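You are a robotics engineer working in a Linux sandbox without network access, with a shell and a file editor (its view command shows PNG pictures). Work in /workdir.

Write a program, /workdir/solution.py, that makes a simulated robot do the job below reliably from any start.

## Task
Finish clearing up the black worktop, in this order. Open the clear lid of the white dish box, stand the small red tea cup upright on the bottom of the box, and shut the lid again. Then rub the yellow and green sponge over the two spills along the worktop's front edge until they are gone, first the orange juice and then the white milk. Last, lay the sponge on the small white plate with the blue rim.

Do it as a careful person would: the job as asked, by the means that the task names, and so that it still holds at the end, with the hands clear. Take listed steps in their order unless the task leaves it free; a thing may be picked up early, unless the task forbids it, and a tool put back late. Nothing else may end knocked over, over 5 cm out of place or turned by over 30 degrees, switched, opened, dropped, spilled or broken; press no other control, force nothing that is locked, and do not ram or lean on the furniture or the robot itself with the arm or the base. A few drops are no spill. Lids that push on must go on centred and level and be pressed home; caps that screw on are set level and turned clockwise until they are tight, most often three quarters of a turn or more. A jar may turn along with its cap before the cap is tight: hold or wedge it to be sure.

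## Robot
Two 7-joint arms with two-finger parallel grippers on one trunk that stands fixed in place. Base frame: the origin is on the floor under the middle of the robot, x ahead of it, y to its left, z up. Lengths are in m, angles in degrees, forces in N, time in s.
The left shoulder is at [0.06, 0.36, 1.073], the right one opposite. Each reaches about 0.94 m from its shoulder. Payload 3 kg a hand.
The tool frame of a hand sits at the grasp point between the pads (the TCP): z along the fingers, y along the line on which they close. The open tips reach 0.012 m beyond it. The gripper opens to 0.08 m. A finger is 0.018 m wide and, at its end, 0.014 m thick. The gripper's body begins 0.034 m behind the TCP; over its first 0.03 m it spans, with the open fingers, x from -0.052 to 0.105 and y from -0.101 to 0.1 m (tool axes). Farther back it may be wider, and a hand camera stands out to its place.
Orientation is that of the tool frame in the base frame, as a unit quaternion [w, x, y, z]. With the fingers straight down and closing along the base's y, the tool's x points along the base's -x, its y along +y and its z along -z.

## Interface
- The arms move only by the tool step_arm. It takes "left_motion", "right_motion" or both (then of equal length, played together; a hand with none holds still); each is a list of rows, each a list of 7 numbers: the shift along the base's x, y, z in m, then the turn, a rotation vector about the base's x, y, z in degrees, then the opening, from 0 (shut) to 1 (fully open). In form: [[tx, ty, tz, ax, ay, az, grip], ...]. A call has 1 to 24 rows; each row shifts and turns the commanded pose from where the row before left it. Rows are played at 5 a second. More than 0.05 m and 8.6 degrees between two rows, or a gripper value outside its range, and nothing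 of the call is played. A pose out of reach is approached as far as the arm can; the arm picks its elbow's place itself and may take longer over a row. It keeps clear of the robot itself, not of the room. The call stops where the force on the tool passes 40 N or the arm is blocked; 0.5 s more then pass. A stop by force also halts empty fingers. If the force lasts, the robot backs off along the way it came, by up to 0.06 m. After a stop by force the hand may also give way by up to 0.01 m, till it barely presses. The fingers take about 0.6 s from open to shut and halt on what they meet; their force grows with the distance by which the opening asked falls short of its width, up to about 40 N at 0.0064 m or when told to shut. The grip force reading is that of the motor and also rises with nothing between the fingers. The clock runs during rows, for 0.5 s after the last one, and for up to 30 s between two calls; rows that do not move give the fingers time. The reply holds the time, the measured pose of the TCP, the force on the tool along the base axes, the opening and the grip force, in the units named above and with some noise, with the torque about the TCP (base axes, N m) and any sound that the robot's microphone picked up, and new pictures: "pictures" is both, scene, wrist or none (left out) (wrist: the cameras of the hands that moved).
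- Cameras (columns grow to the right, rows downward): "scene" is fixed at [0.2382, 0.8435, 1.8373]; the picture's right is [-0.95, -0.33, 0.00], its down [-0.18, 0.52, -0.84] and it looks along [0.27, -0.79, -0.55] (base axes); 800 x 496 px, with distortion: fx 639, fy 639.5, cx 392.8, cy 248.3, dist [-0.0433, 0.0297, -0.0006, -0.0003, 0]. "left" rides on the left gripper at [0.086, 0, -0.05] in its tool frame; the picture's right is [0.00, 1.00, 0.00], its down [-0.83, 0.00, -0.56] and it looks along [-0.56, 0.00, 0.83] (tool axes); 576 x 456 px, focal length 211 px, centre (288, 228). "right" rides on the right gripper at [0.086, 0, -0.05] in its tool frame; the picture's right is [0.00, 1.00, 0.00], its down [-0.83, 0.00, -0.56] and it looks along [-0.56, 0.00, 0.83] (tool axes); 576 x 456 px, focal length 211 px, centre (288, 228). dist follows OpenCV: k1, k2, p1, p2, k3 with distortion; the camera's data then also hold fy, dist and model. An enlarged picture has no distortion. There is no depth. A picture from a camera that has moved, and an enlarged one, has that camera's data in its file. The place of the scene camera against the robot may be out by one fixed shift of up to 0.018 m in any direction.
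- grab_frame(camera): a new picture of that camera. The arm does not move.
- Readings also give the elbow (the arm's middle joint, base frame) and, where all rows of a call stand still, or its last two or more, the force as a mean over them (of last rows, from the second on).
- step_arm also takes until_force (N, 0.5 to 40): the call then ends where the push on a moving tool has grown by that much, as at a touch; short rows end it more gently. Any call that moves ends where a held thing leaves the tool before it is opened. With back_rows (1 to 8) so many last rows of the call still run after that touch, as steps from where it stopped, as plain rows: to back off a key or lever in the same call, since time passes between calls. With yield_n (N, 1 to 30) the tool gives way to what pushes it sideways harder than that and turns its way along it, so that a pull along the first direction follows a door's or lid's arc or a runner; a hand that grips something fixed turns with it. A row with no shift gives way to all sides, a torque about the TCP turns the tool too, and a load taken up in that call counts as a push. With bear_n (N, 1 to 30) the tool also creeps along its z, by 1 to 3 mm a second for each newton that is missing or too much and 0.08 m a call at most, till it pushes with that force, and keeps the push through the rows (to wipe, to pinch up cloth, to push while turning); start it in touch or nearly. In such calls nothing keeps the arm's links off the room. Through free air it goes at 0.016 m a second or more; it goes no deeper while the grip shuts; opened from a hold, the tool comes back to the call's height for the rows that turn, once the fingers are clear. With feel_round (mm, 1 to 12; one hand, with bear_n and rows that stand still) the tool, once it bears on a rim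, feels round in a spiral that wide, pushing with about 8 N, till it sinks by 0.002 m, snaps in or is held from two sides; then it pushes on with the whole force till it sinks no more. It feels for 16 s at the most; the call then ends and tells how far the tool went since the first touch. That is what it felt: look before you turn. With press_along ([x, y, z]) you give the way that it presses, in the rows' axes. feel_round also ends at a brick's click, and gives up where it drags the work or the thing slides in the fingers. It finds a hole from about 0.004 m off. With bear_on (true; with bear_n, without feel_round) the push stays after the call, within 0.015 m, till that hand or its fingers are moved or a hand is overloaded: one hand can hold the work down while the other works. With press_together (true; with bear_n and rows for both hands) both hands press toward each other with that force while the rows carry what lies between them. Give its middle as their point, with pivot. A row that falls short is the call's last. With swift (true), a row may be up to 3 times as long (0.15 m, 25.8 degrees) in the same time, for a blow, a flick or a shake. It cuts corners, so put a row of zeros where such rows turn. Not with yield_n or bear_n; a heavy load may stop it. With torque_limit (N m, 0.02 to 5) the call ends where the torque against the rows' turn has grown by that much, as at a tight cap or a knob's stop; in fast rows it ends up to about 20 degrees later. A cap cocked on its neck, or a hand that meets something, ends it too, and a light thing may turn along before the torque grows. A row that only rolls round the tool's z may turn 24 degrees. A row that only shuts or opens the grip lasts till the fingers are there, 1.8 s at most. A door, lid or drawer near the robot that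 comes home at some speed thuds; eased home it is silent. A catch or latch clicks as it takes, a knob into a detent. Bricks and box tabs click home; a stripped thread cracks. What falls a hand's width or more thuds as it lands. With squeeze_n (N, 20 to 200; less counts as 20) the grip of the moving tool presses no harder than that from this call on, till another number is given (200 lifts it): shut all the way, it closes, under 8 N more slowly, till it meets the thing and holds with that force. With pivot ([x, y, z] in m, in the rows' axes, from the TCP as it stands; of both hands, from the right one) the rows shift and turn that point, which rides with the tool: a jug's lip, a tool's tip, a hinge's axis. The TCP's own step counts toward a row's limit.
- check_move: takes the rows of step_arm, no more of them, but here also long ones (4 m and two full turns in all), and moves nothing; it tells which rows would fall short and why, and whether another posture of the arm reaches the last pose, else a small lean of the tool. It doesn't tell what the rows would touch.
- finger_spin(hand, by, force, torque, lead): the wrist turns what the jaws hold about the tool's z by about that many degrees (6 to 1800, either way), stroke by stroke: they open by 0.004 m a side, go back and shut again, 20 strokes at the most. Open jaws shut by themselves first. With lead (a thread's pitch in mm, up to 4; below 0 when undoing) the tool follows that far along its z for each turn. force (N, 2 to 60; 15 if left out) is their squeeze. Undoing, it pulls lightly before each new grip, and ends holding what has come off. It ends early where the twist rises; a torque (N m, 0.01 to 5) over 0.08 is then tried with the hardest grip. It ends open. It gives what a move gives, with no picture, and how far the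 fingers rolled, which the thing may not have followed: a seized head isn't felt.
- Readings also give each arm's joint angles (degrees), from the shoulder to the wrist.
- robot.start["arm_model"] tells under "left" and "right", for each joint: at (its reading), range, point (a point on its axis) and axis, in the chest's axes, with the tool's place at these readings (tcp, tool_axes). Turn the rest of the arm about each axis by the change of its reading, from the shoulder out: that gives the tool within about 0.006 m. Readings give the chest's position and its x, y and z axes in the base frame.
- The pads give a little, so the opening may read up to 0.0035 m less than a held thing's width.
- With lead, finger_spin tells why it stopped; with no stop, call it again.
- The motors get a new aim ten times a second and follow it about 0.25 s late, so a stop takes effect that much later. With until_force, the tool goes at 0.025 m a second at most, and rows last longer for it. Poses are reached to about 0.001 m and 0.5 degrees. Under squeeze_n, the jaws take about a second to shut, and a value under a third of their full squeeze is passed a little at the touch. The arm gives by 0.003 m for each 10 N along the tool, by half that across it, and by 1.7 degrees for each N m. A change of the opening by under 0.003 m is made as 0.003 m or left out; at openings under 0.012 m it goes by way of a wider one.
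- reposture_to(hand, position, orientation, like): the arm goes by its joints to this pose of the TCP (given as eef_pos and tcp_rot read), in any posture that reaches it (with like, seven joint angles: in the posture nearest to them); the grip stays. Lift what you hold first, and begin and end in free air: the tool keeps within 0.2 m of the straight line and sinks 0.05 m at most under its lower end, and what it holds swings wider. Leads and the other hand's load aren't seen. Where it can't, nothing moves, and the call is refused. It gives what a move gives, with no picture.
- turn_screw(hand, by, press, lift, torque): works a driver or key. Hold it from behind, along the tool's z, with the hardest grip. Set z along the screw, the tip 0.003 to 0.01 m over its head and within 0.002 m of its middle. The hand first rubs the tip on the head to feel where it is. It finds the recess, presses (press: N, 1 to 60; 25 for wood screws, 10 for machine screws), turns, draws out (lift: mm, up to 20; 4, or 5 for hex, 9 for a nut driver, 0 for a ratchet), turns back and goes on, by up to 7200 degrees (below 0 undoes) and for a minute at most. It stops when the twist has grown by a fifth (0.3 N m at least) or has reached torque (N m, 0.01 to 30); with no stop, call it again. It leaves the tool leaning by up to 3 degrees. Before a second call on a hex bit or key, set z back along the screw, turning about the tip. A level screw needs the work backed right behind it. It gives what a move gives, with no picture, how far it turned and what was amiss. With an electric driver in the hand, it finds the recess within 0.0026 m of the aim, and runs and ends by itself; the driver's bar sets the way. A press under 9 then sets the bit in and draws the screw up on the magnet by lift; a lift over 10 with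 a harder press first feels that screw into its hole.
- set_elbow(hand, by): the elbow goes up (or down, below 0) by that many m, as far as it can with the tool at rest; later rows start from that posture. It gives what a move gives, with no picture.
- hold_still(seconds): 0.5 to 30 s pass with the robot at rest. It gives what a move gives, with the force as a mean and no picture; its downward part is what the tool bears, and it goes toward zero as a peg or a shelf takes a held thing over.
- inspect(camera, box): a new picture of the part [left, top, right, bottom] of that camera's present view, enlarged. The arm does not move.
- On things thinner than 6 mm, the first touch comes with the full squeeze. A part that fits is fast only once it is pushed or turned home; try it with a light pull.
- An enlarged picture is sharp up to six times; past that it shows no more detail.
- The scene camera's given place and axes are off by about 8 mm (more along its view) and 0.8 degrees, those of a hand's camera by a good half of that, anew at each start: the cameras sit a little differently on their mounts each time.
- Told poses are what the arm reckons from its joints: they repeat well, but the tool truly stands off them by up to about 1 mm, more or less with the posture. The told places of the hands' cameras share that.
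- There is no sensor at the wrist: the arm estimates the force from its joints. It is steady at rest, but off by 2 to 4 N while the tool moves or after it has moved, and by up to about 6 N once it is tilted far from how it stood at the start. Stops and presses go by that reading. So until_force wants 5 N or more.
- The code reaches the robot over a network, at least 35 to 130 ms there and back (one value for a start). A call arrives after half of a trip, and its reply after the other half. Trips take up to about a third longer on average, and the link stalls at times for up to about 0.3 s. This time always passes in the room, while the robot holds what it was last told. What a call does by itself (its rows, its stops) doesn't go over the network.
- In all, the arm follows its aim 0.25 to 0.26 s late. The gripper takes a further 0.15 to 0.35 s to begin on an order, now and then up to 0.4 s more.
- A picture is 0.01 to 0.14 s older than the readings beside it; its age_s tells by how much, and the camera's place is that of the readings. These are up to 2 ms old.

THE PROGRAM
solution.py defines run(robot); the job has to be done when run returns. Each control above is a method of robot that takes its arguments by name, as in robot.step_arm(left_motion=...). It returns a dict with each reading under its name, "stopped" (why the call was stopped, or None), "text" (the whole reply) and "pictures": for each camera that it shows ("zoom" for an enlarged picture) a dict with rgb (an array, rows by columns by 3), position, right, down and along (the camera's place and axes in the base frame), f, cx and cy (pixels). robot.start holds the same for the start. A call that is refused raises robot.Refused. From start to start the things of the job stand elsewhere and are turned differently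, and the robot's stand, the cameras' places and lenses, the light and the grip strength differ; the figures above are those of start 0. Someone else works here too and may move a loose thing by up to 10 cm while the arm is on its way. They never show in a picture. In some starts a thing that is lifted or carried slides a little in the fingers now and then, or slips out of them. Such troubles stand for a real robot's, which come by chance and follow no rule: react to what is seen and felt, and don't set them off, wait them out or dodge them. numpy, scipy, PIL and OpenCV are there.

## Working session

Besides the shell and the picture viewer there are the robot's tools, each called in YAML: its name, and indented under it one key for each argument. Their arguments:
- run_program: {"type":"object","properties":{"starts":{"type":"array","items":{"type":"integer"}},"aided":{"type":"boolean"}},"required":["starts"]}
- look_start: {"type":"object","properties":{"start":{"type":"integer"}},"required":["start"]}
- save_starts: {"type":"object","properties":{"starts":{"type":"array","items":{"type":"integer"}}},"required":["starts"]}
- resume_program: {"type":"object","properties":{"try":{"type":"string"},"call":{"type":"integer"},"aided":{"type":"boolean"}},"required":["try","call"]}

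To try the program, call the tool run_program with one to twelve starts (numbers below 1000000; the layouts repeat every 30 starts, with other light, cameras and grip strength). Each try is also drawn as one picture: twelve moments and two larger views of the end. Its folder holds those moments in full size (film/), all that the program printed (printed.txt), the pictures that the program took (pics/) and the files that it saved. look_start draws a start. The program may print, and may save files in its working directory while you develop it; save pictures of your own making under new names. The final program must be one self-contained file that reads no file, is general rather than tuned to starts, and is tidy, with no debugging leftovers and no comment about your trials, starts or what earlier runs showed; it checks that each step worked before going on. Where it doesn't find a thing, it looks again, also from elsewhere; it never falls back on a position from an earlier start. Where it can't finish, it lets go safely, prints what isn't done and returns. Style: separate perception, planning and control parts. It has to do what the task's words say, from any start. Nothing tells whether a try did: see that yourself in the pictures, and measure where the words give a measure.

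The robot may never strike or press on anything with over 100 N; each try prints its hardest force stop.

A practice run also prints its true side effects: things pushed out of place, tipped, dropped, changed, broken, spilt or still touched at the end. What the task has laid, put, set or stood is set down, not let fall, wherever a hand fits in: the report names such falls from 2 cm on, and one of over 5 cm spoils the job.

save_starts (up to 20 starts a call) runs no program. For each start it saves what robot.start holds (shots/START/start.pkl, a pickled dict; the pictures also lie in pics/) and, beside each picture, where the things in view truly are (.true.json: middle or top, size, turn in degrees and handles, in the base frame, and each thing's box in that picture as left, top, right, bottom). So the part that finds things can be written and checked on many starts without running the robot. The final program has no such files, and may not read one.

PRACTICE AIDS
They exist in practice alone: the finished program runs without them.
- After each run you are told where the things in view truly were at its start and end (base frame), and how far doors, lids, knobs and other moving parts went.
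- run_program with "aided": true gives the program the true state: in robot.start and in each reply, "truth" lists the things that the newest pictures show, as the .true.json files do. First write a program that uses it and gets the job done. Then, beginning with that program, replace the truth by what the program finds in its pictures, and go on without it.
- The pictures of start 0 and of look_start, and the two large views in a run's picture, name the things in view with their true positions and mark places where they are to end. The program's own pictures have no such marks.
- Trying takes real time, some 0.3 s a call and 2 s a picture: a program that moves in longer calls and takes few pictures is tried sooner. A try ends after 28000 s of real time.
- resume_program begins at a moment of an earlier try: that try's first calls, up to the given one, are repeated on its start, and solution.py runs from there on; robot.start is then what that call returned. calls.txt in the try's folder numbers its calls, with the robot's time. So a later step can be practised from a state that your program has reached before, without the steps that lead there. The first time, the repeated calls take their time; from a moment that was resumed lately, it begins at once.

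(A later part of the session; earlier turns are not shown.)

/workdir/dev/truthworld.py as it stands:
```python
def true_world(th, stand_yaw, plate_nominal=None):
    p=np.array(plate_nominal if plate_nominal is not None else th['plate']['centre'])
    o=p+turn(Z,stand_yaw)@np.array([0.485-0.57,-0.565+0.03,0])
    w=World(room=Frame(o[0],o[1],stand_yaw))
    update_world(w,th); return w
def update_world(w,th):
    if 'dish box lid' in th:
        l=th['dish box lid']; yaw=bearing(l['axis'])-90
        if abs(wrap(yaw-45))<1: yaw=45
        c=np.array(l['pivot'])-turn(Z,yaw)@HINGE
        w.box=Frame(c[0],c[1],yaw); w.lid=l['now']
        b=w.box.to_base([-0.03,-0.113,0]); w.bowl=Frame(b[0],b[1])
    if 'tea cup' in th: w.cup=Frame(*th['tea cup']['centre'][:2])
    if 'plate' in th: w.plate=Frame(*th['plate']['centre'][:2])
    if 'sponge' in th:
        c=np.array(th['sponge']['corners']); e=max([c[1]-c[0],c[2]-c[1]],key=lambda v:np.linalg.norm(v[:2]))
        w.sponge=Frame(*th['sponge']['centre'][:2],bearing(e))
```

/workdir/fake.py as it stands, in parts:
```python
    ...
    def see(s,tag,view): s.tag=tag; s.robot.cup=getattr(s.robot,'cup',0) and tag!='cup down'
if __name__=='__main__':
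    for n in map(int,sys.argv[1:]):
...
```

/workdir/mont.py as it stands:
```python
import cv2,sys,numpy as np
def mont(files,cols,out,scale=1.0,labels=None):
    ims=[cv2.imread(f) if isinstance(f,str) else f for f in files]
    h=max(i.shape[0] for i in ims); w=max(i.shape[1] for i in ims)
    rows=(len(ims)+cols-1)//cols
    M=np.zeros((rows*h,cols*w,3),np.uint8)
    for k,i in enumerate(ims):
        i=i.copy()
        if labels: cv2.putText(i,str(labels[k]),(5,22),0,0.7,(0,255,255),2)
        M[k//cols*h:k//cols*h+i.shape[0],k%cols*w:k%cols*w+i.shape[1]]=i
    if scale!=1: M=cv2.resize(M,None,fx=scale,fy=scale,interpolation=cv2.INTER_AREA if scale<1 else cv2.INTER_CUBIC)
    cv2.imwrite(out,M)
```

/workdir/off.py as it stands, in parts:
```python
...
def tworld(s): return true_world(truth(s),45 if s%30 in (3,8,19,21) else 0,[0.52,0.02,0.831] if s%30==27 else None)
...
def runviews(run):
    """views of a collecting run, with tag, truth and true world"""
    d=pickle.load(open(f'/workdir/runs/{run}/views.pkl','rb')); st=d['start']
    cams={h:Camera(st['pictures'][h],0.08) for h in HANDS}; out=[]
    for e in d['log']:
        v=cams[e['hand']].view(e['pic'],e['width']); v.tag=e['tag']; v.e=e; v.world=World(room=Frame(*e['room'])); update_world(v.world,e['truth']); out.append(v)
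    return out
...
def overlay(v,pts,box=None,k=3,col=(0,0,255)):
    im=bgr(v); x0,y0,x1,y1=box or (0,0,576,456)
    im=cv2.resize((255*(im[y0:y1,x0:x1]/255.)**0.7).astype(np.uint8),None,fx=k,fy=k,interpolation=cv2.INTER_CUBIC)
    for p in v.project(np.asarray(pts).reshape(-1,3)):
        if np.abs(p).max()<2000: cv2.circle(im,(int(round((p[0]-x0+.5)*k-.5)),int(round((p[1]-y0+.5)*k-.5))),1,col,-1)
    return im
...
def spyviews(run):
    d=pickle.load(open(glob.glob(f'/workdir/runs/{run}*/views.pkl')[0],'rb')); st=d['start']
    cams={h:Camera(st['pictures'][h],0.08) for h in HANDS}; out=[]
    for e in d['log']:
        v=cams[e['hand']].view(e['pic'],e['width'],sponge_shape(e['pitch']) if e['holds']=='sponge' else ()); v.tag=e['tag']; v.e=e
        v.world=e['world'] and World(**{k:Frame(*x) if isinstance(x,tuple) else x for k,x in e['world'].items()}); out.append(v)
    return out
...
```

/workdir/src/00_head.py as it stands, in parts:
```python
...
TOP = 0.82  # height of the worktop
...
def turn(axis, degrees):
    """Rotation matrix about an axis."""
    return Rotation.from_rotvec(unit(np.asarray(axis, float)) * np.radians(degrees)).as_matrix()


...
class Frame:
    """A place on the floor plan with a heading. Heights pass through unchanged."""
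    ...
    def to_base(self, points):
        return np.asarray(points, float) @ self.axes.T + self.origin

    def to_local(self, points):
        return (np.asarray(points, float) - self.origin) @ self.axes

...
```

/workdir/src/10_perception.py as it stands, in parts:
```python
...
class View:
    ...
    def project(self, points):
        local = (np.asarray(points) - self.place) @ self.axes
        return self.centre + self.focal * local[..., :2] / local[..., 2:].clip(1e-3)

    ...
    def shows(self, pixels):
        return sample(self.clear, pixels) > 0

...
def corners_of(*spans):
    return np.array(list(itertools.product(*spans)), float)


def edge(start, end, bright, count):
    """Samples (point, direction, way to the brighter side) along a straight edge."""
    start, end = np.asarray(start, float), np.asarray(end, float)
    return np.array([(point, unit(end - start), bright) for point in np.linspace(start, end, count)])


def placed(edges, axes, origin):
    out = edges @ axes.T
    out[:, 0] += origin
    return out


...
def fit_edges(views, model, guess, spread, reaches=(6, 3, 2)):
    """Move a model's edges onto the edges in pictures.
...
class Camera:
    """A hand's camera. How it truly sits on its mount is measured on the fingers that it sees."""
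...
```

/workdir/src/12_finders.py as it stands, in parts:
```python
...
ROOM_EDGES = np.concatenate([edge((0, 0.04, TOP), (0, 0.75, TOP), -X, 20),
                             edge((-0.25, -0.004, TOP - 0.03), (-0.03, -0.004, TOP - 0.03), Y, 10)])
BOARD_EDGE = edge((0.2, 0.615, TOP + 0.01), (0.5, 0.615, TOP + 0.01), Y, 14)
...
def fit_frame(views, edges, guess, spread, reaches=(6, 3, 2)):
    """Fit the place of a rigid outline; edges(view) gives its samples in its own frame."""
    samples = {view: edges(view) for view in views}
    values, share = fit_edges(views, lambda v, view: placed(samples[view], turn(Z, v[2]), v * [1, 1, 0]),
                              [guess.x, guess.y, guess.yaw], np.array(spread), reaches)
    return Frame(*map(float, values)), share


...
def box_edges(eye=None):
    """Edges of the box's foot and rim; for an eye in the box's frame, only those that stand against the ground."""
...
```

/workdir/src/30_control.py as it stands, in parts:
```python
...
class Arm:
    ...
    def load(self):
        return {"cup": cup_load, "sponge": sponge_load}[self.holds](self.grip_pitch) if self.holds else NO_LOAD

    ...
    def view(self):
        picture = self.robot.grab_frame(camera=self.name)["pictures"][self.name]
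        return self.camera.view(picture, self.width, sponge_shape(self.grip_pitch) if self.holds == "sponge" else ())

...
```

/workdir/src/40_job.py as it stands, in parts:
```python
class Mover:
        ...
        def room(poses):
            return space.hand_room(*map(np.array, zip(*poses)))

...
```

```bash
cd /workdir && cut -c1-260 runs/023_start8/log.txt | sed -n 1,45p; echo; cut -c1-260 runs/023_start10/log.txt | sed -n 1,60p
```

```text
       find_room Frame(x=0.7119319000093092, y=-0.025531549543679498, yaw=44.790043838837406)
       refine_box Frame(x=0.7628770147069429, y=0.3544293116940922, yaw=44.837076302738396)
       find_lid 0.7594588831298792
       find_plate Frame(x=0.39452081497761154, y=0.413452225100495, yaw=44.79004383883717)
       find_cup Sighting(place=Frame(x=0.5658500105582642, y=0.24126953004878593, yaw=5.69799033796684), stance='upright', error=0.0014897844325763294)
       find_cup Sighting(place=Frame(x=0.5679488229562111, y=0.2407075257063069, yaw=5.914037562362951), stance='upright', error=0.0007915319312290724)
       find_sponge Sighting(place=Frame(x=0.48515563119298516, y=0.5469869201402302, yaw=9.079964149504322), stance='flat', error=0.001487654536953918)
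       find_sponge Sighting(place=Frame(x=0.4905165559046088, y=0.5416387847519685, yaw=9.12831956882988), stance='flat', error=0.0011596483557140302)
STEP open the lid
1 5.0 step_arm left {} [0.2935, 0.3864, 1.4638] F [0.0, 0.1, 0.0] w 0.0799 0.0 q [5.9, -35.7, -5.0, 89.3, -3.6, 126.1, -0.3]  {}
2 7.1 reposture_to right {} [0.4439, -0.3227, 1.3827] F [-1.7, 2.2, -0.5] w 0.0799 0.1 q [2.1, -24.2, 2.7, 97.3, 0.1, 104.5, 4.9]  {}
3 9.3 reposture_to right {} [0.266, -0.5664, 1.2566] F [-0.8, -0.4, -1.0] w 0.0799 0.0 q [-45.4, -50.0, 0.2, 135.0, 0.1, 90.0, -45.1]  {}
4 11.1 reposture_to left {} [0.4518, 0.2954, 1.4045] F [0.2, 1.6, 1.5] w 0.0799 0.1 q [14.7, -20.6, -0.3, 90.9, -8.9, 107.3, 36.2]  {}
5 12.9 reposture_to left {} [0.5547, 0.1466, 1.305] F [0.4, 0.2, 1.2] w 0.0799 0.0 q [23.6, -5.2, 5.0, 92.2, -14.7, 88.5, 73.1]  {}
6 13.7 step_arm left {} [0.5545, 0.147, 1.3052] F [0.4, 0.2, 1.2] w 0.0799 0.0 q [23.6, -5.3, 5.0, 92.3, -14.7, 88.5, 73.0]  {}
   view 0 survey<open_lid
       refine_box Frame(x=0.7595498420781586, y=0.3605416859789875, yaw=44.975561584672555)
       find_lid 0.6063839445752724
8 15.8 step_arm left {} [0.5545, 0.147, 1.3053] F [0.4, 0.2, 1.2] w 0.0 32.3 q [23.6, -5.3, 5.0, 92.3, -14.7, 88.5, 73.0]  {}
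9 20.9 reposture_to left {} [0.5209, 0.0865, 1.3199] F [-0.7, 0.5, 2.8] w 0.0 33.0 q [-22.1, -31.2, 48.4, 114.6, -9.1, 55.7, 78.0]  {}
10 23.0 reposture_to left {} [0.5979, 0.1994, 1.0159] F [0.6, -0.8, 3.1] w 0.0 33.3 q [-68.4, -57.5, 92.3, 136.9, -2.7, 22.9, 82.2]  {}
11 23.8 step_arm left {} [0.5977, 0.199, 1.0162] F [0.6, -0.9, 3.2] w 0.0 32.9 q [-68.4, -57.4, 92.2, 136.8, -2.7, 22.9, 82.2]  {}
   view 1 swing_lid<open_lid
       refine_box Frame(x=0.7662839392481419, y=0.3558096373404199, yaw=44.941702240766624)
13 25.7 step_arm left {} [0.634, 0.2341, 0.9874] F [0.9, 0.0, 2.9] w 0.0 2.4 q [-79.2, -58.9, 97.8, 134.1, -2.6, 16.8, 82.5] stopped in row 4 (left hand): the force on the tool passed its limit at 40 N (the readings are from after the stop); the commanded pose
RETRY the left hand did not arrive: stopped in row 4 (left hand): the force on the tool passed its limit at 40 N (the readings are from after the stop); the commanded pose is now the measured one
14 29.4 step_arm left {'until_force': 20} [0.5847, 0.185, 0.9877] F [1.5, -0.4, 2.8] w 0.0 0.0 q [-67.4, -59.7, 95.6, 137.3, -1.0, 23.6, 85.2]  {}
15 31.2 step_arm left {} [0.5847, 0.1849, 0.9877] F [1.4, -0.4, 2.8] w 0.0799 0.1 q [-67.4, -59.7, 95.6, 137.3, -1.0, 23.6, 85.2]  {}
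16 32.8 reposture_to left {} [0.575, 0.0972, 1.1711] F [0.2, -1.6, 1.7] w 0.0799 0.0 q [-56.3, -38.2, 78.8, 115.5, -0.3, 55.0, 73.4]  {}
17 34.4 reposture_to left {} [0.5524, 0.1542, 1.3054] F [-1.2, 0.1, -0.5] w 0.0799 0.1 q [-44.3, -16.0, 61.6, 93.7, 0.1, 86.6, 62.1]  {}
18 35.2 step_arm left {} [0.5523, 0.1542, 1.3054] F [-1.1, -0.2, 0.0] w 0.0799 0.0 q [-44.2, -16.1, 61.6, 93.8, 0.1, 86.5, 62.1]  {}
   view 2 survey<open_lid
       refine_box Frame(x=0.7603777487501164, y=0.36180462658719065, yaw=45.103581780263895)
       find_lid 0.5639553594031836
20 37.0 step_arm left {} [0.5523, 0.1543, 1.3054] F [-1.1, -0.2, 0.0] w 0.0 33.1 q [-44.2, -16.1, 61.5, 93.8, 0.1, 86.5, 62.1]  {}
21 41.4 reposture_to left {} [0.5839, 0.116, 1.1861] F [0.6, 0.1, 1.5] w 0.0 32.9 q [-56.5, -36.7, 76.9, 115.0, -1.4, 55.1, 72.4]  {}
22 43.0 reposture_to left {} [0.5995, 0.2005, 1.017] F [1.1, -1.1, 1.3] w 0.0 33.2 q [-68.8, -58.0, 92.4, 136.4, -2.1, 23.3, 81.8]  {}
23 43.8 step_arm left {} [0.5995, 0.2005, 1.0171] F [1.1, -1.0, 1.0] w 0.0 33.6 q [-68.9, -57.9, 92.4, 136.4, -2.1, 23.4, 81.8]  {}
   view 3 swing_lid<open_lid
       refine_box Frame(x=0.7643262776908983, y=0.359311884490513, yaw=45.04550961630369)
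25 45.6 step_arm left {} [0.6362, 0.2361, 0.9872] F [-1.0, -2.0, 6.8] w 0.0 33.6 q [-79.8, -58.6, 98.0, 134.3, -2.0, 15.7, 81.6]  {}
26 51.0 step_arm left {} [0.6843, 0.2859, 1.1736] F [1.1, -2.1, 1.3] w 0.0 33.2 q [-81.4, -52.0, 81.7, 124.0, -7.1, 22.3, 67.9]  {}
27 55.5 step_arm left {} [0.7931, 0.3948, 1.2897] F [1.8, -1.9, 1.7] w 0.0 32.8 q [-110.8, -45.2, 90.5, 98.4, -9.2, 21.6, 58.9]  {}
28 57.5 step_arm left {} [0.815, 0.4163, 1.2976] F [0.3, -2.2, 2.3] w 0.0 33.1 q [-118.0, -45.6, 94.3, 92.8, -8.6, 21.4, 57.6]  {}
29 58.9 step_arm left {} [0.7667, 0.3686, 1.3112] F [1.5, -0.2, 2.5] w 0.0 33.4 q [-102.4, -44.8, 84.6, 101.8, -11.7, 23.4, 60.4]  {}

       find_room Frame(x=0.4838160117620682, y=-0.5671378194644981, yaw=-0.18189814962211656)
       refine_box Frame(x=0.7945340141215322, y=-0.3318650660813092, yaw=0.3337307466133487)
       find_lid 0.7084433065537594
       find_plate Frame(x=0.5746603549937995, y=-0.032315345133577394, yaw=-0.181898149622282)
       find_cup Sighting(place=Frame(x=0.5187818019904232, y=-0.28484955332261364, yaw=82.80571449297408), stance='lying', error=0.0021547234815456804)
       find_cup Sighting(place=Frame(x=0.5279110995442193, y=-0.27471399173356476, yaw=136.5705520444171), stance='lying', error=0.001881511735375413)
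       find_sponge Sighting(place=Frame(x=0.7624549018412029, y=-0.037137207439705756, yaw=133.64249400223096), stance='flat', error=0.0024760389133049367)
       find_sponge Sighting(place=Frame(x=0.7827843247358897, y=-0.019533560267596773, yaw=-1.2796806625445938), stance='flat', error=0.005233013486323345)
STEP open the lid
1 4.7 step_arm right {} [0.289, -0.2911, 1.5199] F [-0.1, 0.0, 0.0] w 0.08 0.1 q [3.9, -25.2, 5.7, 69.2, 3.5, 135.8, 11.6]  {}
2 6.7 reposture_to left {} [0.4189, 0.3401, 1.3484] F [-0.3, 1.4, 0.2] w 0.08 0.0 q [-2.3, -31.3, 3.8, 108.4, 1.1, 100.4, 1.6]  {}
3 8.7 reposture_to left {} [0.2659, 0.5667, 1.2565] F [2.6, 0.4, 1.0] w 0.08 0.1 q [-45.1, -50.0, -0.1, 135.0, 0.2, 89.9, -45.3]  {}
4 10.2 reposture_to right {} [0.42, -0.3051, 1.429] F [-0.7, 0.8, -0.3] w 0.08 0.1 q [2.9, -27.1, 3.6, 93.3, 1.5, 105.8, 7.7]  {}
5 11.8 reposture_to right {} [0.501, -0.3312, 1.3059] F [-0.6, 0.3, 0.9] w 0.08 0.1 q [4.0, -28.8, 0.1, 117.4, -0.9, 75.9, 4.4]  {}
6 12.6 step_arm right {} [0.5008, -0.331, 1.3055] F [-1.4, 0.1, 1.1] w 0.08 0.1 q [4.0, -28.9, 0.1, 117.6, -1.0, 75.7, 4.4]  {}
   view 0 survey<open_lid
       refine_box Frame(x=0.7961124579390404, y=-0.3303692662344603, yaw=0.029473805387939533)
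       find_lid 0.2443877120434969
8 14.5 step_arm right {} [0.5009, -0.331, 1.3055] F [-1.4, 0.1, 1.1] w 0.0 17.2 q [4.0, -28.9, 0.1, 117.5, -1.0, 75.8, 4.4]  {}
9 17.9 reposture_to right {} [0.6013, -0.3062, 1.1468] F [-0.7, 0.2, 1.2] w 0.0 17.2 q [-0.9, -17.2, 6.4, 138.0, 5.4, 26.4, -0.5]  {}
10 19.8 reposture_to right {} [0.5727, -0.3313, 1.0248] F [-1.3, 1.9, 0.7] w 0.0 17.2 q [-14.7, -5.9, 20.8, 158.5, 8.0, -22.9, -1.9]  {}
11 20.6 step_arm right {} [0.5728, -0.3309, 1.0249] F [-1.3, 1.8, 0.8] w 0.0 17.1 q [-14.7, -6.0, 20.8, 158.5, 8.1, -22.7, -2.0]  {}
   view 1 swing_lid<open_lid
       refine_box None
RETRY the box has moved
13 22.4 step_arm right {} [0.5728, -0.3309, 1.0249] F [-1.4, 1.9, 0.9] w 0.0797 0.0 q [-14.7, -6.0, 20.8, 158.5, 8.1, -22.7, -2.0]  {}
14 24.4 reposture_to right {} [0.6022, -0.3496, 1.15] F [-0.4, 0.4, -1.3] w 0.0797 0.1 q [-20.6, -18.9, 21.4, 137.8, 10.8, 27.2, -4.9]  {}
15 26.5 reposture_to right {} [0.502, -0.3295, 1.3051] F [0.8, -0.4, 0.0] w 0.0797 0.1 q [-26.1, -31.9, 21.7, 117.4, 13.0, 76.6, -6.8]  {}
16 27.3 step_arm right {} [0.5022, -0.3295, 1.3049] F [0.7, -0.3, 0.1] w 0.0797 0.1 q [-26.1, -31.8, 21.7, 117.4, 13.0, 76.7, -6.8]  {}
   view 2 survey<open_lid
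       refine_box Frame(x=0.796967360871969, y=-0.3302847370080659, yaw=0.027733615371060494)
       find_lid 0.09246896873809349
18 29.0 step_arm right {} [0.5022, -0.3295, 1.3049] F [0.7, -0.4, 0.0] w 0.0 17.5 q [-26.1, -31.8, 21.7, 117.4, 13.0, 76.7, -6.8]  {}
19 33.0 reposture_to right {} [0.6025, -0.348, 1.15] F [-0.8, 0.3, 0.5] w 0.0 17.0 q [-19.4, -18.8, 20.4, 138.0, 11.1, 26.8, -4.8]  {}
20 35.0 reposture_to right {} [0.5739, -0.3298, 1.0248] F [-0.4, 0.4, 1.0] w 0.0 17.2 q [-10.4, -5.4, 17.8, 158.2, 12.3, -23.2, -5.4]  {}
21 35.8 step_arm right {} [0.574, -0.33, 1.025] F [-0.9, 0.2, 1.2] w 0.0 17.2 q [-10.4, -5.5, 17.8, 158.1, 12.3, -23.1, -5.4]  {}
   view 3 swing_lid<open_lid
       refine_box Frame(x=0.7957516453445314, y=-0.33034043922954304, yaw=-0.14483250532993494)
23 37.3 step_arm right {} [0.6165, -0.3313, 0.9852] F [-5.4, 0.6, -0.2] w 0.0 17.4 q [-9.5, 7.6, 16.2, 150.3, 12.8, -27.9, -8.7]  {}
24 43.1 step_arm right {} [0.6882, -0.3312, 1.1736] F [-1.6, 0.6, 0.0] w 0.0 16.9 q [-43.4, -7.1, 47.5, 131.5, 15.4, 1.0, -8.8]  {}
25 47.5 step_arm right {} [0.8415, -0.3308, 1.2901] F [-2.3, 0.4, -1.5] w 0.0 17.5 q [-38.3, 23.8, 48.7, 85.3, -38.7, 26.2, 25.7]  {}
26 49.5 step_arm right {} [0.871, -0.3307, 1.2981] F [-2.9, 1.3, -1.1] w 0.0 17.4 q [-32.1, 30.0, 45.8, 75.3, -41.3, 30.0, 24.6]  {}
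27 51.0 step_arm right {} [0.8105, -0.3309, 1.3295] F [-1.5, 0.8, -0.4] w 0.0 17.4 q [-46.1, 17.1, 55.1, 89.4, -32.5, 26.9, 22.2]  {}
28 52.8 step_arm right {} [0.8107, -0.3307, 1.3295] F [-0.7, 0.3, -0.2] w 0.0797 0.0 q [-46.1, 17.1, 55.0, 89.4, -32.5, 27.0, 22.2]  {}
29 55.1 reposture_to right {} [0.5018, -0.3287, 1.3057] F [-0.2, -0.4, -0.3] w 0.0797 0.0 q [-25.4, -31.8, 21.3, 117.3, 12.6, 76.7, -6.6]  {}
30 55.9 step_arm right {} [0.502, -0.329, 1.3058] F [0.1, -0.5, 0.0] w 0.0797 0.1 q [-25.4, -31.6, 21.3, 117.1, 12.5, 76.9, -6.6]  {}
   view 4 survey<open_lid
       refine_box Frame(x=0.8004048694237317, y=-0.33324170093304845, yaw=-0.4021025434374201)
       find_lid 81.77072940173409
STEP stand the cup in the box
32 57.1 step_arm right {} [0.502, -0.329, 1.3057] F [0.1, -0.5, 0.0] w 0.0797 0.1 q [-25.4, -31.6, 21.3, 117.2, 12.5, 76.9, -6.6]  {}
33 59.0 reposture_to right {} [0.6429, -0.3492, 1.2676] F [-1.5, -1.2, 0.1] w 0.0797 0.1 q [-14.6, 2.9, 13.9, 87.1, 6.0, 86.5, -2.1]  {}
34 60.8 reposture_to right {} [0.7555, -0.3326, 1.1069] F [-1.5, -0.5, 0.7] w 0.0797 0.0 q [1.9, 37.4, 0.3, 57.1, 0.4, 95.9, 2.1]  {}
35 61.6 step_arm right {} [0.7554, -0.3329, 1.1068] F [-1.3, -0.6, 0.3] w 0.0797 0.0 q [1.9, 37.3, 0.3, 57.2, 0.4, 95.8, 2.1]  {}
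   view 5 look<take_cup
       find_bowl Frame(x=0.7643760568956618, y=-0.44899716108352816, yaw=-0.4021025434374201)
37 63.7 reposture_to right {} [0.6717, -0.2939, 1.069] F [-0.6, -0.5, 1.0] w 0.0797 0.0 q [4.3, 18.1, 1.6, 92.7, 1.1, 79.3, 5.4]  {}
38 65.5 reposture_to right {} [0.5377, -0.2748, 1.0061] F [0.1, 0.2, -0.8] w 0.0797 0.0 q [6.3, -0.9, 3.3, 127.9, 2.0, 62.9, 8.4]  {}
39 66.3 step_arm right {} [0.5376, -0.2746, 1.0063] F [0.1, 0.1, -0.7] w 0.0797 0.0 q [6.3, -0.9, 3.3, 127.8, 2.0, 63.0, 8.4]  {}
   view 6 look<seek
```

```bash
cd /workdir && grep -n -B14 -A14 RETRY runs/023_start6/log.txt | cut -c1-220; cat > t9.py <<'E'
from off import *
V=spyviews('023_start7')
for i in (13,14): print(i,V[i].tag,{k:(t.get('middle'),t.get('turn_degrees',t.get('turn'))) for k,t in V[i].e['truth'].items() if k=='sponge'}); 
print(V[14].e['truth']['sponge'])
ims=[overlay(V[i],V[14].world.sponge.to_base(corners_of((-.045,.045),(-.03,.03),(TOP,TOP+0.031))),k=2) for i in (13,14)]
cv2.imwrite('v/a.png',np.concatenate(ims,1)[::1,::1])
E
python3 t9.py
```

```text
109-       find_sponge Sighting(place=Frame(x=0.5926094006831961, y=0.04251883783020947, yaw=90.68000269866555), stance='flat', error=0.0010747388819966907)
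110-76 123.3 step_arm right {} [0.5895, 0.0415, 1.0451] F [0.6, -0.6, 2.0] w 0.0252 0.0 q [34.9, 27.2, 0.8, 83.0, 5.7, 78.1, 34.1]  {}
111-77 125.2 reposture_to right {} [0.4821, 0.1496, 1.0474] F [-0.5, -1.0, 0.3] w 0.0252 0.0 q [46.3, 26.9, 9.5, 83.7, -16.4, 79.0, 0.5]  {}
112-78 127.5 reposture_to right {} [0.3567, 0.2469, 1.0734] F [0.9, -0.8, 1.3] w 0.0252 0.0 q [55.7, 26.4, 20.6, 85.1, -39.6, 79.4, -31.9]  {}
113-79 129.7 reposture_to right {} [0.582, 0.0573, 0.932] F [-1.1, -0.1, 1.1] w 0.0252 0.1 q [36.6, 33.1, 10.9, 93.7, -39.8, 65.3, -59.9]  {}
114-80 131.2 step_arm right {} [0.5826, 0.0562, 0.9322] F [-1.5, 0.1, 1.3] w 0.0252 0.1 q [36.5, 33.0, 10.9, 93.9, -39.8, 65.2, -60.0]  {}
115-   view 14 confirm<slide_sponge
116-       find_sponge Sighting(place=Frame(x=0.5923796708871402, y=0.04511381317896655, yaw=91.51386804400356), stance='flat', error=0.0020500493824411104)
117-82 132.6 step_arm right {} [0.5939, 0.0422, 0.8769] F [1.5, 0.0, 0.7] w 0.0252 0.0 q [35.6, 37.4, 9.4, 95.0, -42.4, 59.5, -58.1]  {}
118-83 134.5 step_arm right {} [0.5943, 0.0435, 0.8601] F [0.2, -1.2, 8.9] w 0.0234 0.5 q [35.9, 39.2, 9.0, 94.6, -43.3, 58.2, -56.9]  {}
119-84 137.1 step_arm right {} [0.6112, 0.0323, 0.8603] F [-0.1, 0.1, 7.7] w 0.0234 0.5 q [36.8, 51.9, 6.2, 69.4, -24.1, 83.3, -32.9]  {}
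120-85 138.3 step_arm right {} [0.6112, 0.0312, 0.9161] F [-0.1, -0.5, 1.6] w 0.0234 0.0 q [36.8, 47.5, 6.5, 68.6, -23.5, 88.3, -34.3]  {}
121-   view 15 confirm<slide_sponge
122-       find_sponge Sighting(place=Frame(x=0.6095523092641735, y=0.036160484120772635, yaw=56.323650763802924), stance='flat', error=0.0026392368327507573)
123:RETRY the sponge has moved
124-87 140.2 step_arm right {} [0.6113, 0.0312, 0.9162] F [-0.1, -0.7, 1.7] w 0.0799 0.2 q [36.8, 47.6, 6.5, 68.5, -23.5, 88.3, -34.3]  {}
125-88 142.2 reposture_to right {} [0.6089, 0.0357, 1.0451] F [-0.6, -0.1, 1.7] w 0.0799 0.0 q [31.8, 31.4, 4.7, 76.0, -0.6, 82.7, 11.6]  {}
126-89 142.9 step_arm right {} [0.6082, 0.0357, 1.0446] F [-0.9, -0.4, 2.0] w 0.0799 0.0 q [31.8, 31.3, 4.8, 76.2, -0.6, 82.6, 11.4]  {}
127-   view 16 look<seek
128-       find_sponge Sighting(place=Frame(x=0.6102711760357207, y=0.03692062853845594, yaw=55.107514970648026), stance='flat', error=0.003202872281410713)
129-91 144.8 reposture_to right {} [0.4985, 0.2157, 1.2009] F [0.2, -1.3, 0.7] w 0.0799 0.1 q [46.5, 22.7, 8.2, 72.8, -3.8, 70.5, -13.2]  {}
130-92 146.6 reposture_to right {} [0.5394, 0.1826, 1.1145] F [-0.3, 1.3, 1.6] w 0.0799 0.2 q [37.7, 29.2, 15.8, 73.6, -10.8, 72.7, -55.6]  {}
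131-93 148.3 reposture_to right {} [0.5719, 0.1397, 1.0377] F [0.4, 0.3, 1.0] w 0.0799 0.1 q [28.7, 35.6, 23.5, 74.5, -18.0, 74.9, -98.0]  {}
132-94 150.1 reposture_to right {} [0.5968, 0.093, 0.9731] F [1.1, -0.1, 2.3] w 0.0799 0.0 q [20.2, 42.3, 30.6, 74.7, -24.4, 77.7, -140.7]  {}
133-95 151.9 reposture_to right {} [0.6158, 0.0443, 0.9201] F [0.2, -0.2, 1.3] w 0.0799 0.1 q [11.6, 48.5, 37.4, 75.4, -30.8, 79.9, -183.1]  {}
134-96 152.7 step_arm right {} [0.6158, 0.0446, 0.9203] F [0.0, 0.0, 1.2] w 0.0799 0.0 q [11.7, 48.5, 37.4, 75.4, -30.8, 79.9, -183.0]  {}
135-   view 17 confirm<take_sponge
136-       find_sponge Sighting(place=Frame(x=0.610758149850239, y=0.03281977195896361, yaw=50.18986407731101), stance='flat', error=0.000388470773267293)
137-98 154.2 step_arm right {} [0.6107, 0.0331, 0.8704] F [0.4, -1.1, -0.6] w 0.0799 0.1 q [10.4, 50.1, 36.3, 80.4, -32.3, 73.8, -181.9]  {}
13 look<seek {'sponge': (None, None)}
14 confirm<take_sponge {'sponge': (None, None)}
{'name': 'sponge', 'centre': [0.648, -0.001, 0.836], 'corners': [[0.701, -0.01, 0.823], [0.676, 0.045, 0.823], [0.595, 0.008, 0.837], [0.62, -0.047, 0.823]], 'top_z': 0.852}
```

View /workdir/v/a.png

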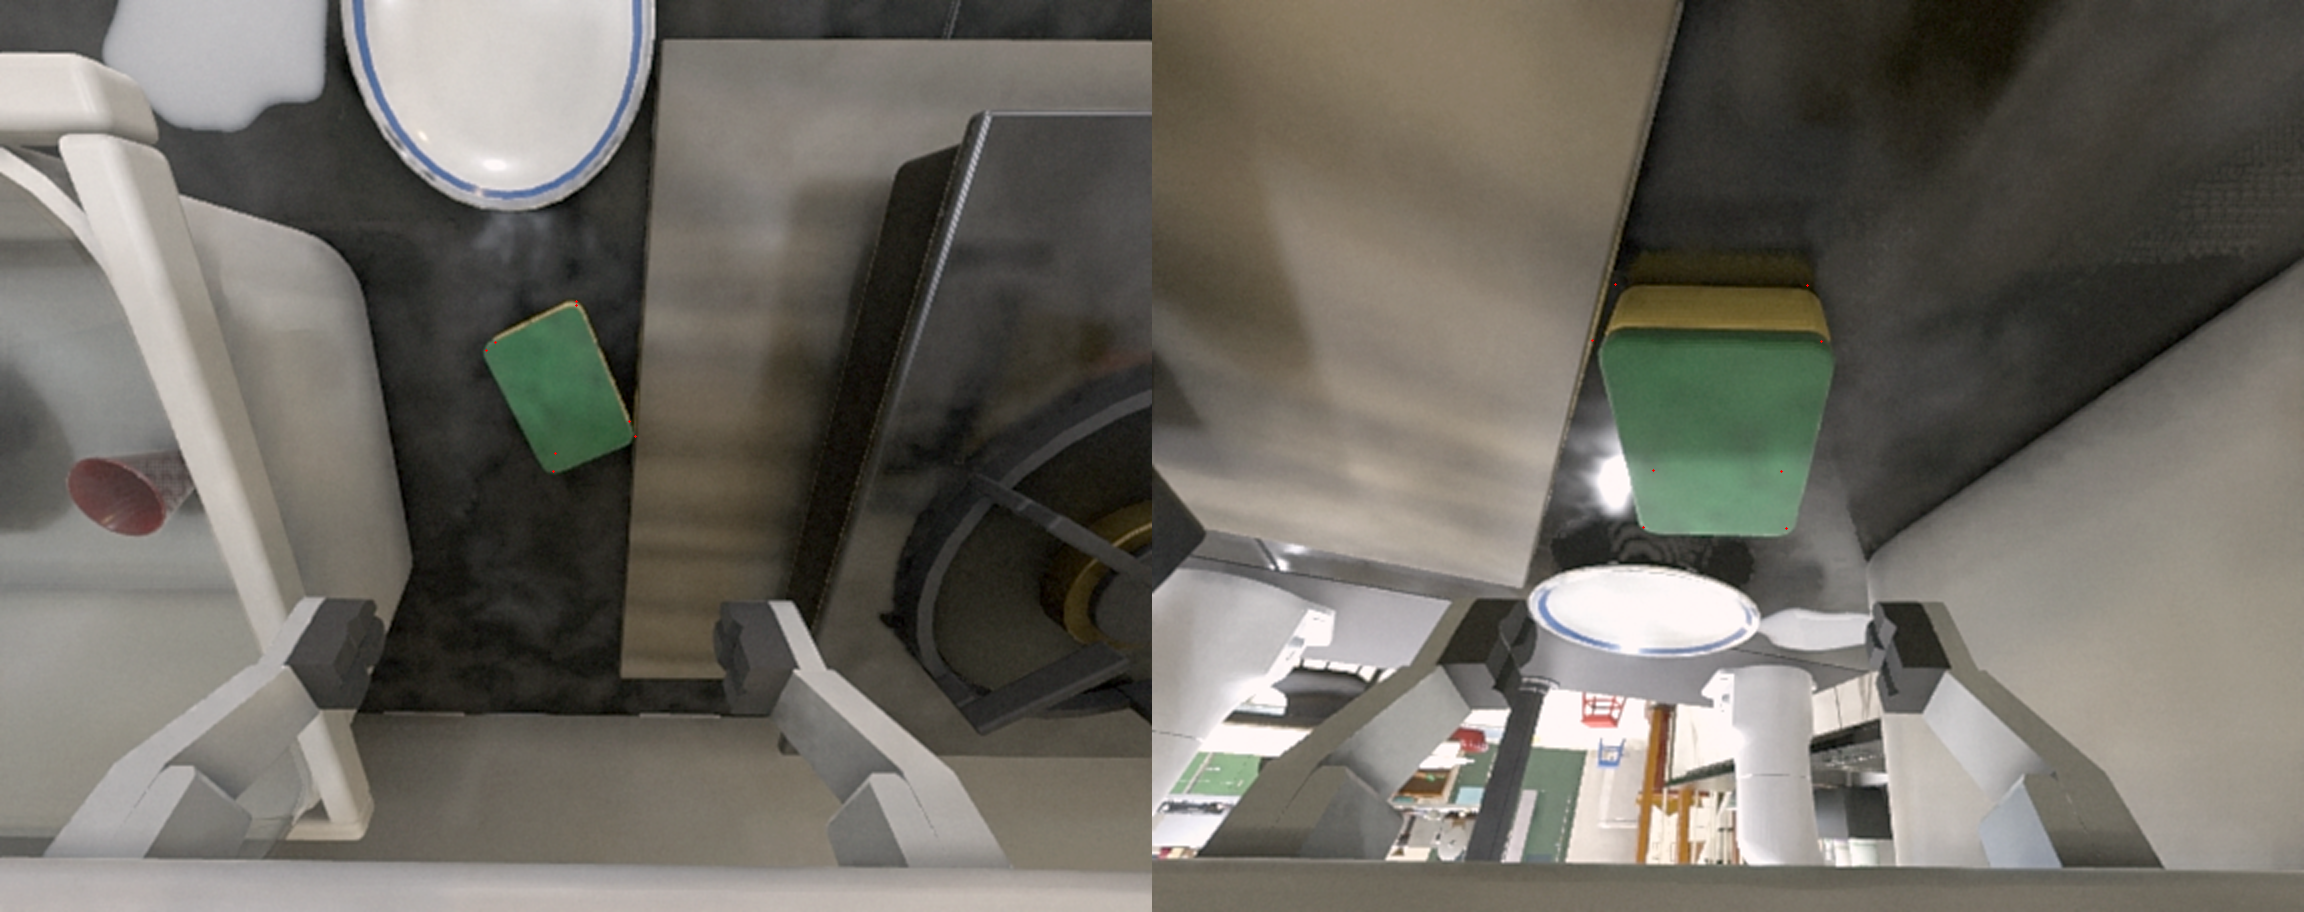

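```bash
cd /workdir && cat > t9.py <<'E'
from off import *
for r,n in (('023_start7',7),('023_start6',6),('023_start1',1),('023_start2',2),('023_start4',4),('023_start5',5),('023_start8',8),('023_start10',10)):
    V=spyviews(r); T=tworld(n)
    print(n,[np.round(np.r_[(T.room.to_local(v.world.room.origin)*1000)[:2],v.world.room.yaw-T.room.yaw],1).tolist() for v in V if v.tag.startswith('confirm<take_sp') or v.tag.startswith('look<take_cup')][:2],
     'board y err',[round(1000*(T.room.to_local(v.world.room.to_base([0.27,0.615,0]))[1]-0.615),1) for v in V if v.tag.startswith('confirm<take_sp')][:1])
V=spyviews('023_start7'); w=V[14].world; T=tworld(7)
P=np.concatenate([edge((0.078,0.615,z),(0.5,0.615,z),Y,40)[:,0] for z in (TOP,0.833)])
ims=[overlay(V[i],T.room.to_base(P),k=2) for i in (13,14)]
cv2.imwrite('v/a.png',np.concatenate(ims,1)[::1,::1])
E
python3 t9.py
```

```text
7 [[5.8, 8.3, -0.1], [4.8, 8.6, -0.2]] board y err [np.float64(7.7)]
6 [[-0.8, 2.4, -0.3], [1.3, 2.2, -0.2]] board y err [np.float64(1.3)]
1 [[2.3, 4.9, 0.2], [2.7, 4.7, 0.3]] board y err [np.float64(6.0)]
2 [[-1.1, 0.0, -0.2], [-0.5, 0.2, -0.2]] board y err [np.float64(-0.6)]
4 [[3.9, 6.8, -0.0], [4.5, 7.4, -0.0]] board y err [np.float64(7.4)]
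5 [[0.9, 1.1, 0.4], [1.3, 1.8, 0.3]] board y err [np.float64(3.2)]
8 [[5.5, 6.2, -0.1], [5.2, 5.8, -0.1]] board y err [np.float64(5.4)]
10 [[9.5, 7.3, -0.1]] board y err []
```

```bash
cd /workdir && cat > t9.py <<'E'
from off import *
def finger_edges(opening):
    edges=[]
    for side in (-1, 1):
        front, back = side * (opening / 2 + 0.009), side * (opening / 2 + 0.0077)
        edges += [edge((0.0088, front, -0.004), (0.0088, front, 0.0095), side * Y, 14),
                  edge((0.007, back, -0.0062), (-0.006, back, -0.0062), side * Y, 14)]
    return np.concatenate(edges)
def joint(cam,pics,room,box,fixed=False,use_fingers=True):
    views=[cam.view(p,0.08) for p in pics]
    fing=cam.view(pics[0],0.08); fing.clear[:]=1
    BE={v:box_edges(box.to_local(v.place)) for v in views}
    RE=np.concatenate([ROOM_EDGES,BOARD_EDGE])
    def model(val,view):
        if view is fing: e=placed(finger_edges(0.08),view.tool,view.tcp)
        else: e=np.concatenate([placed(RE,turn(Z,val[2]),val[:3]*[1,1,0]),placed(BE[view],turn(Z,val[5]),val[3:6]*[1,1,0])])
        tw=Rotation.from_rotvec(view.tool@np.radians(val[9:])).as_matrix().T
        return placed(e,tw,view.place-tw@(view.place+view.tool@val[6:9]))
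    s=np.array([.01,.01,1,.01,.01,1]+[.002]*3+[.4]*3)
    if fixed: s[:6]=1e-6
    val,share=fit_edges(views+[fing],model,[room.x,room.y,room.yaw,box.x,box.y,box.yaw]+[0]*6,s,(6,3,2,2))
    return val,share
import sys
runs=[('023_start7',7),('023_start6',6),('023_start1',1),('023_start2',2),('023_start4',4),('023_start5',5),('023_start8',8),('023_start10',10),('021_start17',17),('021_start13',13),('021_start3',3)]
if __name__=='__main__':
  for r,n in runs:
    d=pickle.load(open(f'runs/{r}/views.pkl','rb')); st=d['start']; V=spyviews(r); T=tworld(n); h=V[0].e['hand']
    cam=Camera(st['pictures'][h],0.08)
    w=V[1].world
    pics=[st['pictures'][h],V[0].e['pic']]
    val,share=joint(cam,pics,w.room,w.box)
    vt,sh2=joint(cam,pics,T.room,T.box,True)
    def err(F,G): return np.round(np.r_[G.to_local(F.origin)[:2]*1000,F.yaw-G.yaw],1)
    print(n,'old room',err(w.room,T.room),'box',err(w.box,T.box),'| new',err(Frame(*val[:3]),T.room),err(Frame(*val[3:6]),T.box),'tw',val[9:].round(2),'true tw',vt[9:].round(2),(vt[6:9]*1000).round(1),round(share,2),round(sh2,2))
E
python3 t9.py
```

```text
7 old room [ 4.7  7.4 -0.2] box [ 2.1  4.3 -0.1] | new [9.1 3.9 0. ] [5.3 5.  0. ] tw [ 0.19 -0.3  -0.09] true tw [ 0.4   0.27 -0.14] [-0.1  0.3 -0.3] 0.92 0.88
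6 old room [ 0.1  0.9 -0.2] box [-1.7 -1.8 -0.2] | new [ 4.6 -0.1 -0.1] [ 2.2 -0.9 -0.1] tw [ 0.11 -0.38  0.07] true tw [ 0.02 -0.1  -0.19] [ 0.1 -0.3  0.1] 0.88 0.9
1 old room [1.3 4.3 0.1] box [-3.5  4.2  0.3] | new [5.4 3.  0.1] [0.6 4.8 0.1] tw [ 0.2  -0.36  0.29] true tw [ 0.41 -0.08  0.26] [0.1 0.9 0.1] 0.89 0.9
2 old room [-0.4 -0.3 -0.2] box [-4.5 -1.9  0. ] | new [ 5.9 -0.9 -0. ] [2.3 0.7 0.2] tw [ 0.07 -0.64 -0.07] true tw [-0.05 -0.28 -0.26] [ 0.3 -0.5  0.4] 0.86 0.9
4 old room [ 4.3  6.5 -0. ] box [0.9 4.8 0.2] | new [ 1.9  2.3 -0. ] [-4.3  0.2  0.2] tw [ 0.25  0.35 -0.02] true tw [ 0.38  0.29 -0.27] [-0.2  0.1 -0.5] 0.95 0.9
5 old room [0.7 1.7 0.3] box [-4.9  1.5  0.6] | new [3.6 1.1 0.1] [-1.2 -1.3  0.4] tw [ 0.22 -0.42  0.27] true tw [ 0.22 -0.37  0.11] [0.4 0.5 0.5] 0.96 0.91
8 old room [ 4.2  0.6 -0.1] box [ 2.3  2.8 -0. ] | new [ 4.3 -0.1  0.1] [-0.6  2.7  0. ] tw [-0.03  0.23 -0.1 ] true tw [ 0.1   0.31 -0.16] [-0.2 -0.1 -0.5] 0.92 0.88
10 old room [ 6.   5.6 -0.2] box [6.1 4.6 0. ] | new [9.5 3.1 0.2] [5.4 5.4 0.2] tw [-0.01  0.12 -0.12] true tw [ 0.18  0.63 -0.07] [-0.5  0.1 -1. ] 0.93 0.84
17 old room [-2.3 -2.4 -0.1] box [-0.8  1.6  0. ] | new [6.1 1.8 0.3] [4.3 5.3 0.4] tw [ 0.05 -0.45 -0.14] true tw [ 0.18 -0.06  0.03] [0.1 0.3 0.1] 0.93 0.88
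13 old room [ 1.3 -0.5 -0.1] box [-2.3 -0.4  0.1] | new [6.6 0.4 0.1] [1.8 1.4 0.3] tw [ 0.08 -0.38 -0.14] true tw [ 0.09 -0.1  -0.25] [ 0.1 -0.3  0.2] 0.88 0.87
3 old room [-7.6  5.4 -0. ] box [-1.9  4.3  0.6] | new [2.9 2.  0.1] [-0.   4.8  0.5] tw [ 0.11 -0.17  0.22] true tw [ 0.28 -0.15  0.38] [0.2 1.  0.2] 0.92 0.9
```

```bash
cd /workdir && cat > t10.py <<'E'
from off import *
from t9 import runs
ims=[]
for r,n in runs:
    V=spyviews(r); T=tworld(n)
    for v in V:
        if v.tag=='swing_lid<open_lid':
            b=v.world.box
            f,share=fit_frame([v], lambda view: box_edges(b.to_local(view.place)), b, (0.01, 0.01, 1), (6,3,2))
            f2,share2=fit_frame([v], lambda view: box_edges(b.to_local(view.place)), b, (0.01, 0.01, 1), (12,6,3,2))
            e=placed(box_edges(b.to_local(v.place)),b.axes,b.origin)
            print(n,(T.box.to_local(b.origin)*1000)[:2].round(1),(T.box.to_local(f.origin)*1000)[:2].round(1),round(share,2),(T.box.to_local(f2.origin)*1000)[:2].round(1),round(share2,2),v.shows(v.project(e[:,0])).sum())
            if n in(10,8,7,2): ims.append(overlay(v,e[:,0],k=1))
cv2.imwrite('v/a.png',np.concatenate([np.concatenate(ims[:3],1),np.concatenate(ims[3:6],1)],0))
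E
python3 t10.py
```

```text
7 [2.1 4.3] [2.2 4.9] 0.98 [2.2 4.9] 0.98 59
6 [-1.7 -1.8] [ 0.4 -2.3] 0.82 [ 0.3 -2.1] 0.82 62
1 [-3.5  4.2] [-0.8 -0.5] 0.98 [-0.8 -0.8] 0.98 61
2 [-4.5 -1.9] [-1.6 -1.5] 0.92 [-1.6 -1.5] 0.92 60
4 [0.9 4.8] [0.8 4.1] 0.97 [0.8 3.8] 0.98 63
5 [-4.9  1.5] [-1.3 -1.7] 0.7 [-1.3 -2.6] 0.76 63
8 [2.3 2.8] [ 3.6 -5.3] 0.69 [ 3.6 -5.4] 0.73 62
8 [5.2 3.1] [ 4.7 -2.2] 0.68 [ 4.7 -3.4] 0.68 62
10 [6.1 4.6] [5.3 4.5] 0.26 [5.3 4.5] 0.26 63
10 [7.  4.7] [5.8 4.7] 0.55 [5.8 4.7] 0.55 63
17 [-0.8  1.6] [ 1.6 -2. ] 0.98 [ 1.6 -1.8] 0.97 63
13 [-2.3 -0.4] [ 0.1 -3.8] 0.98 [ 0.1 -3.8] 0.98 60
3 [-1.9  4.3] [2.1 4.4] 0.41 [2.1 3.2] 0.44 62
```

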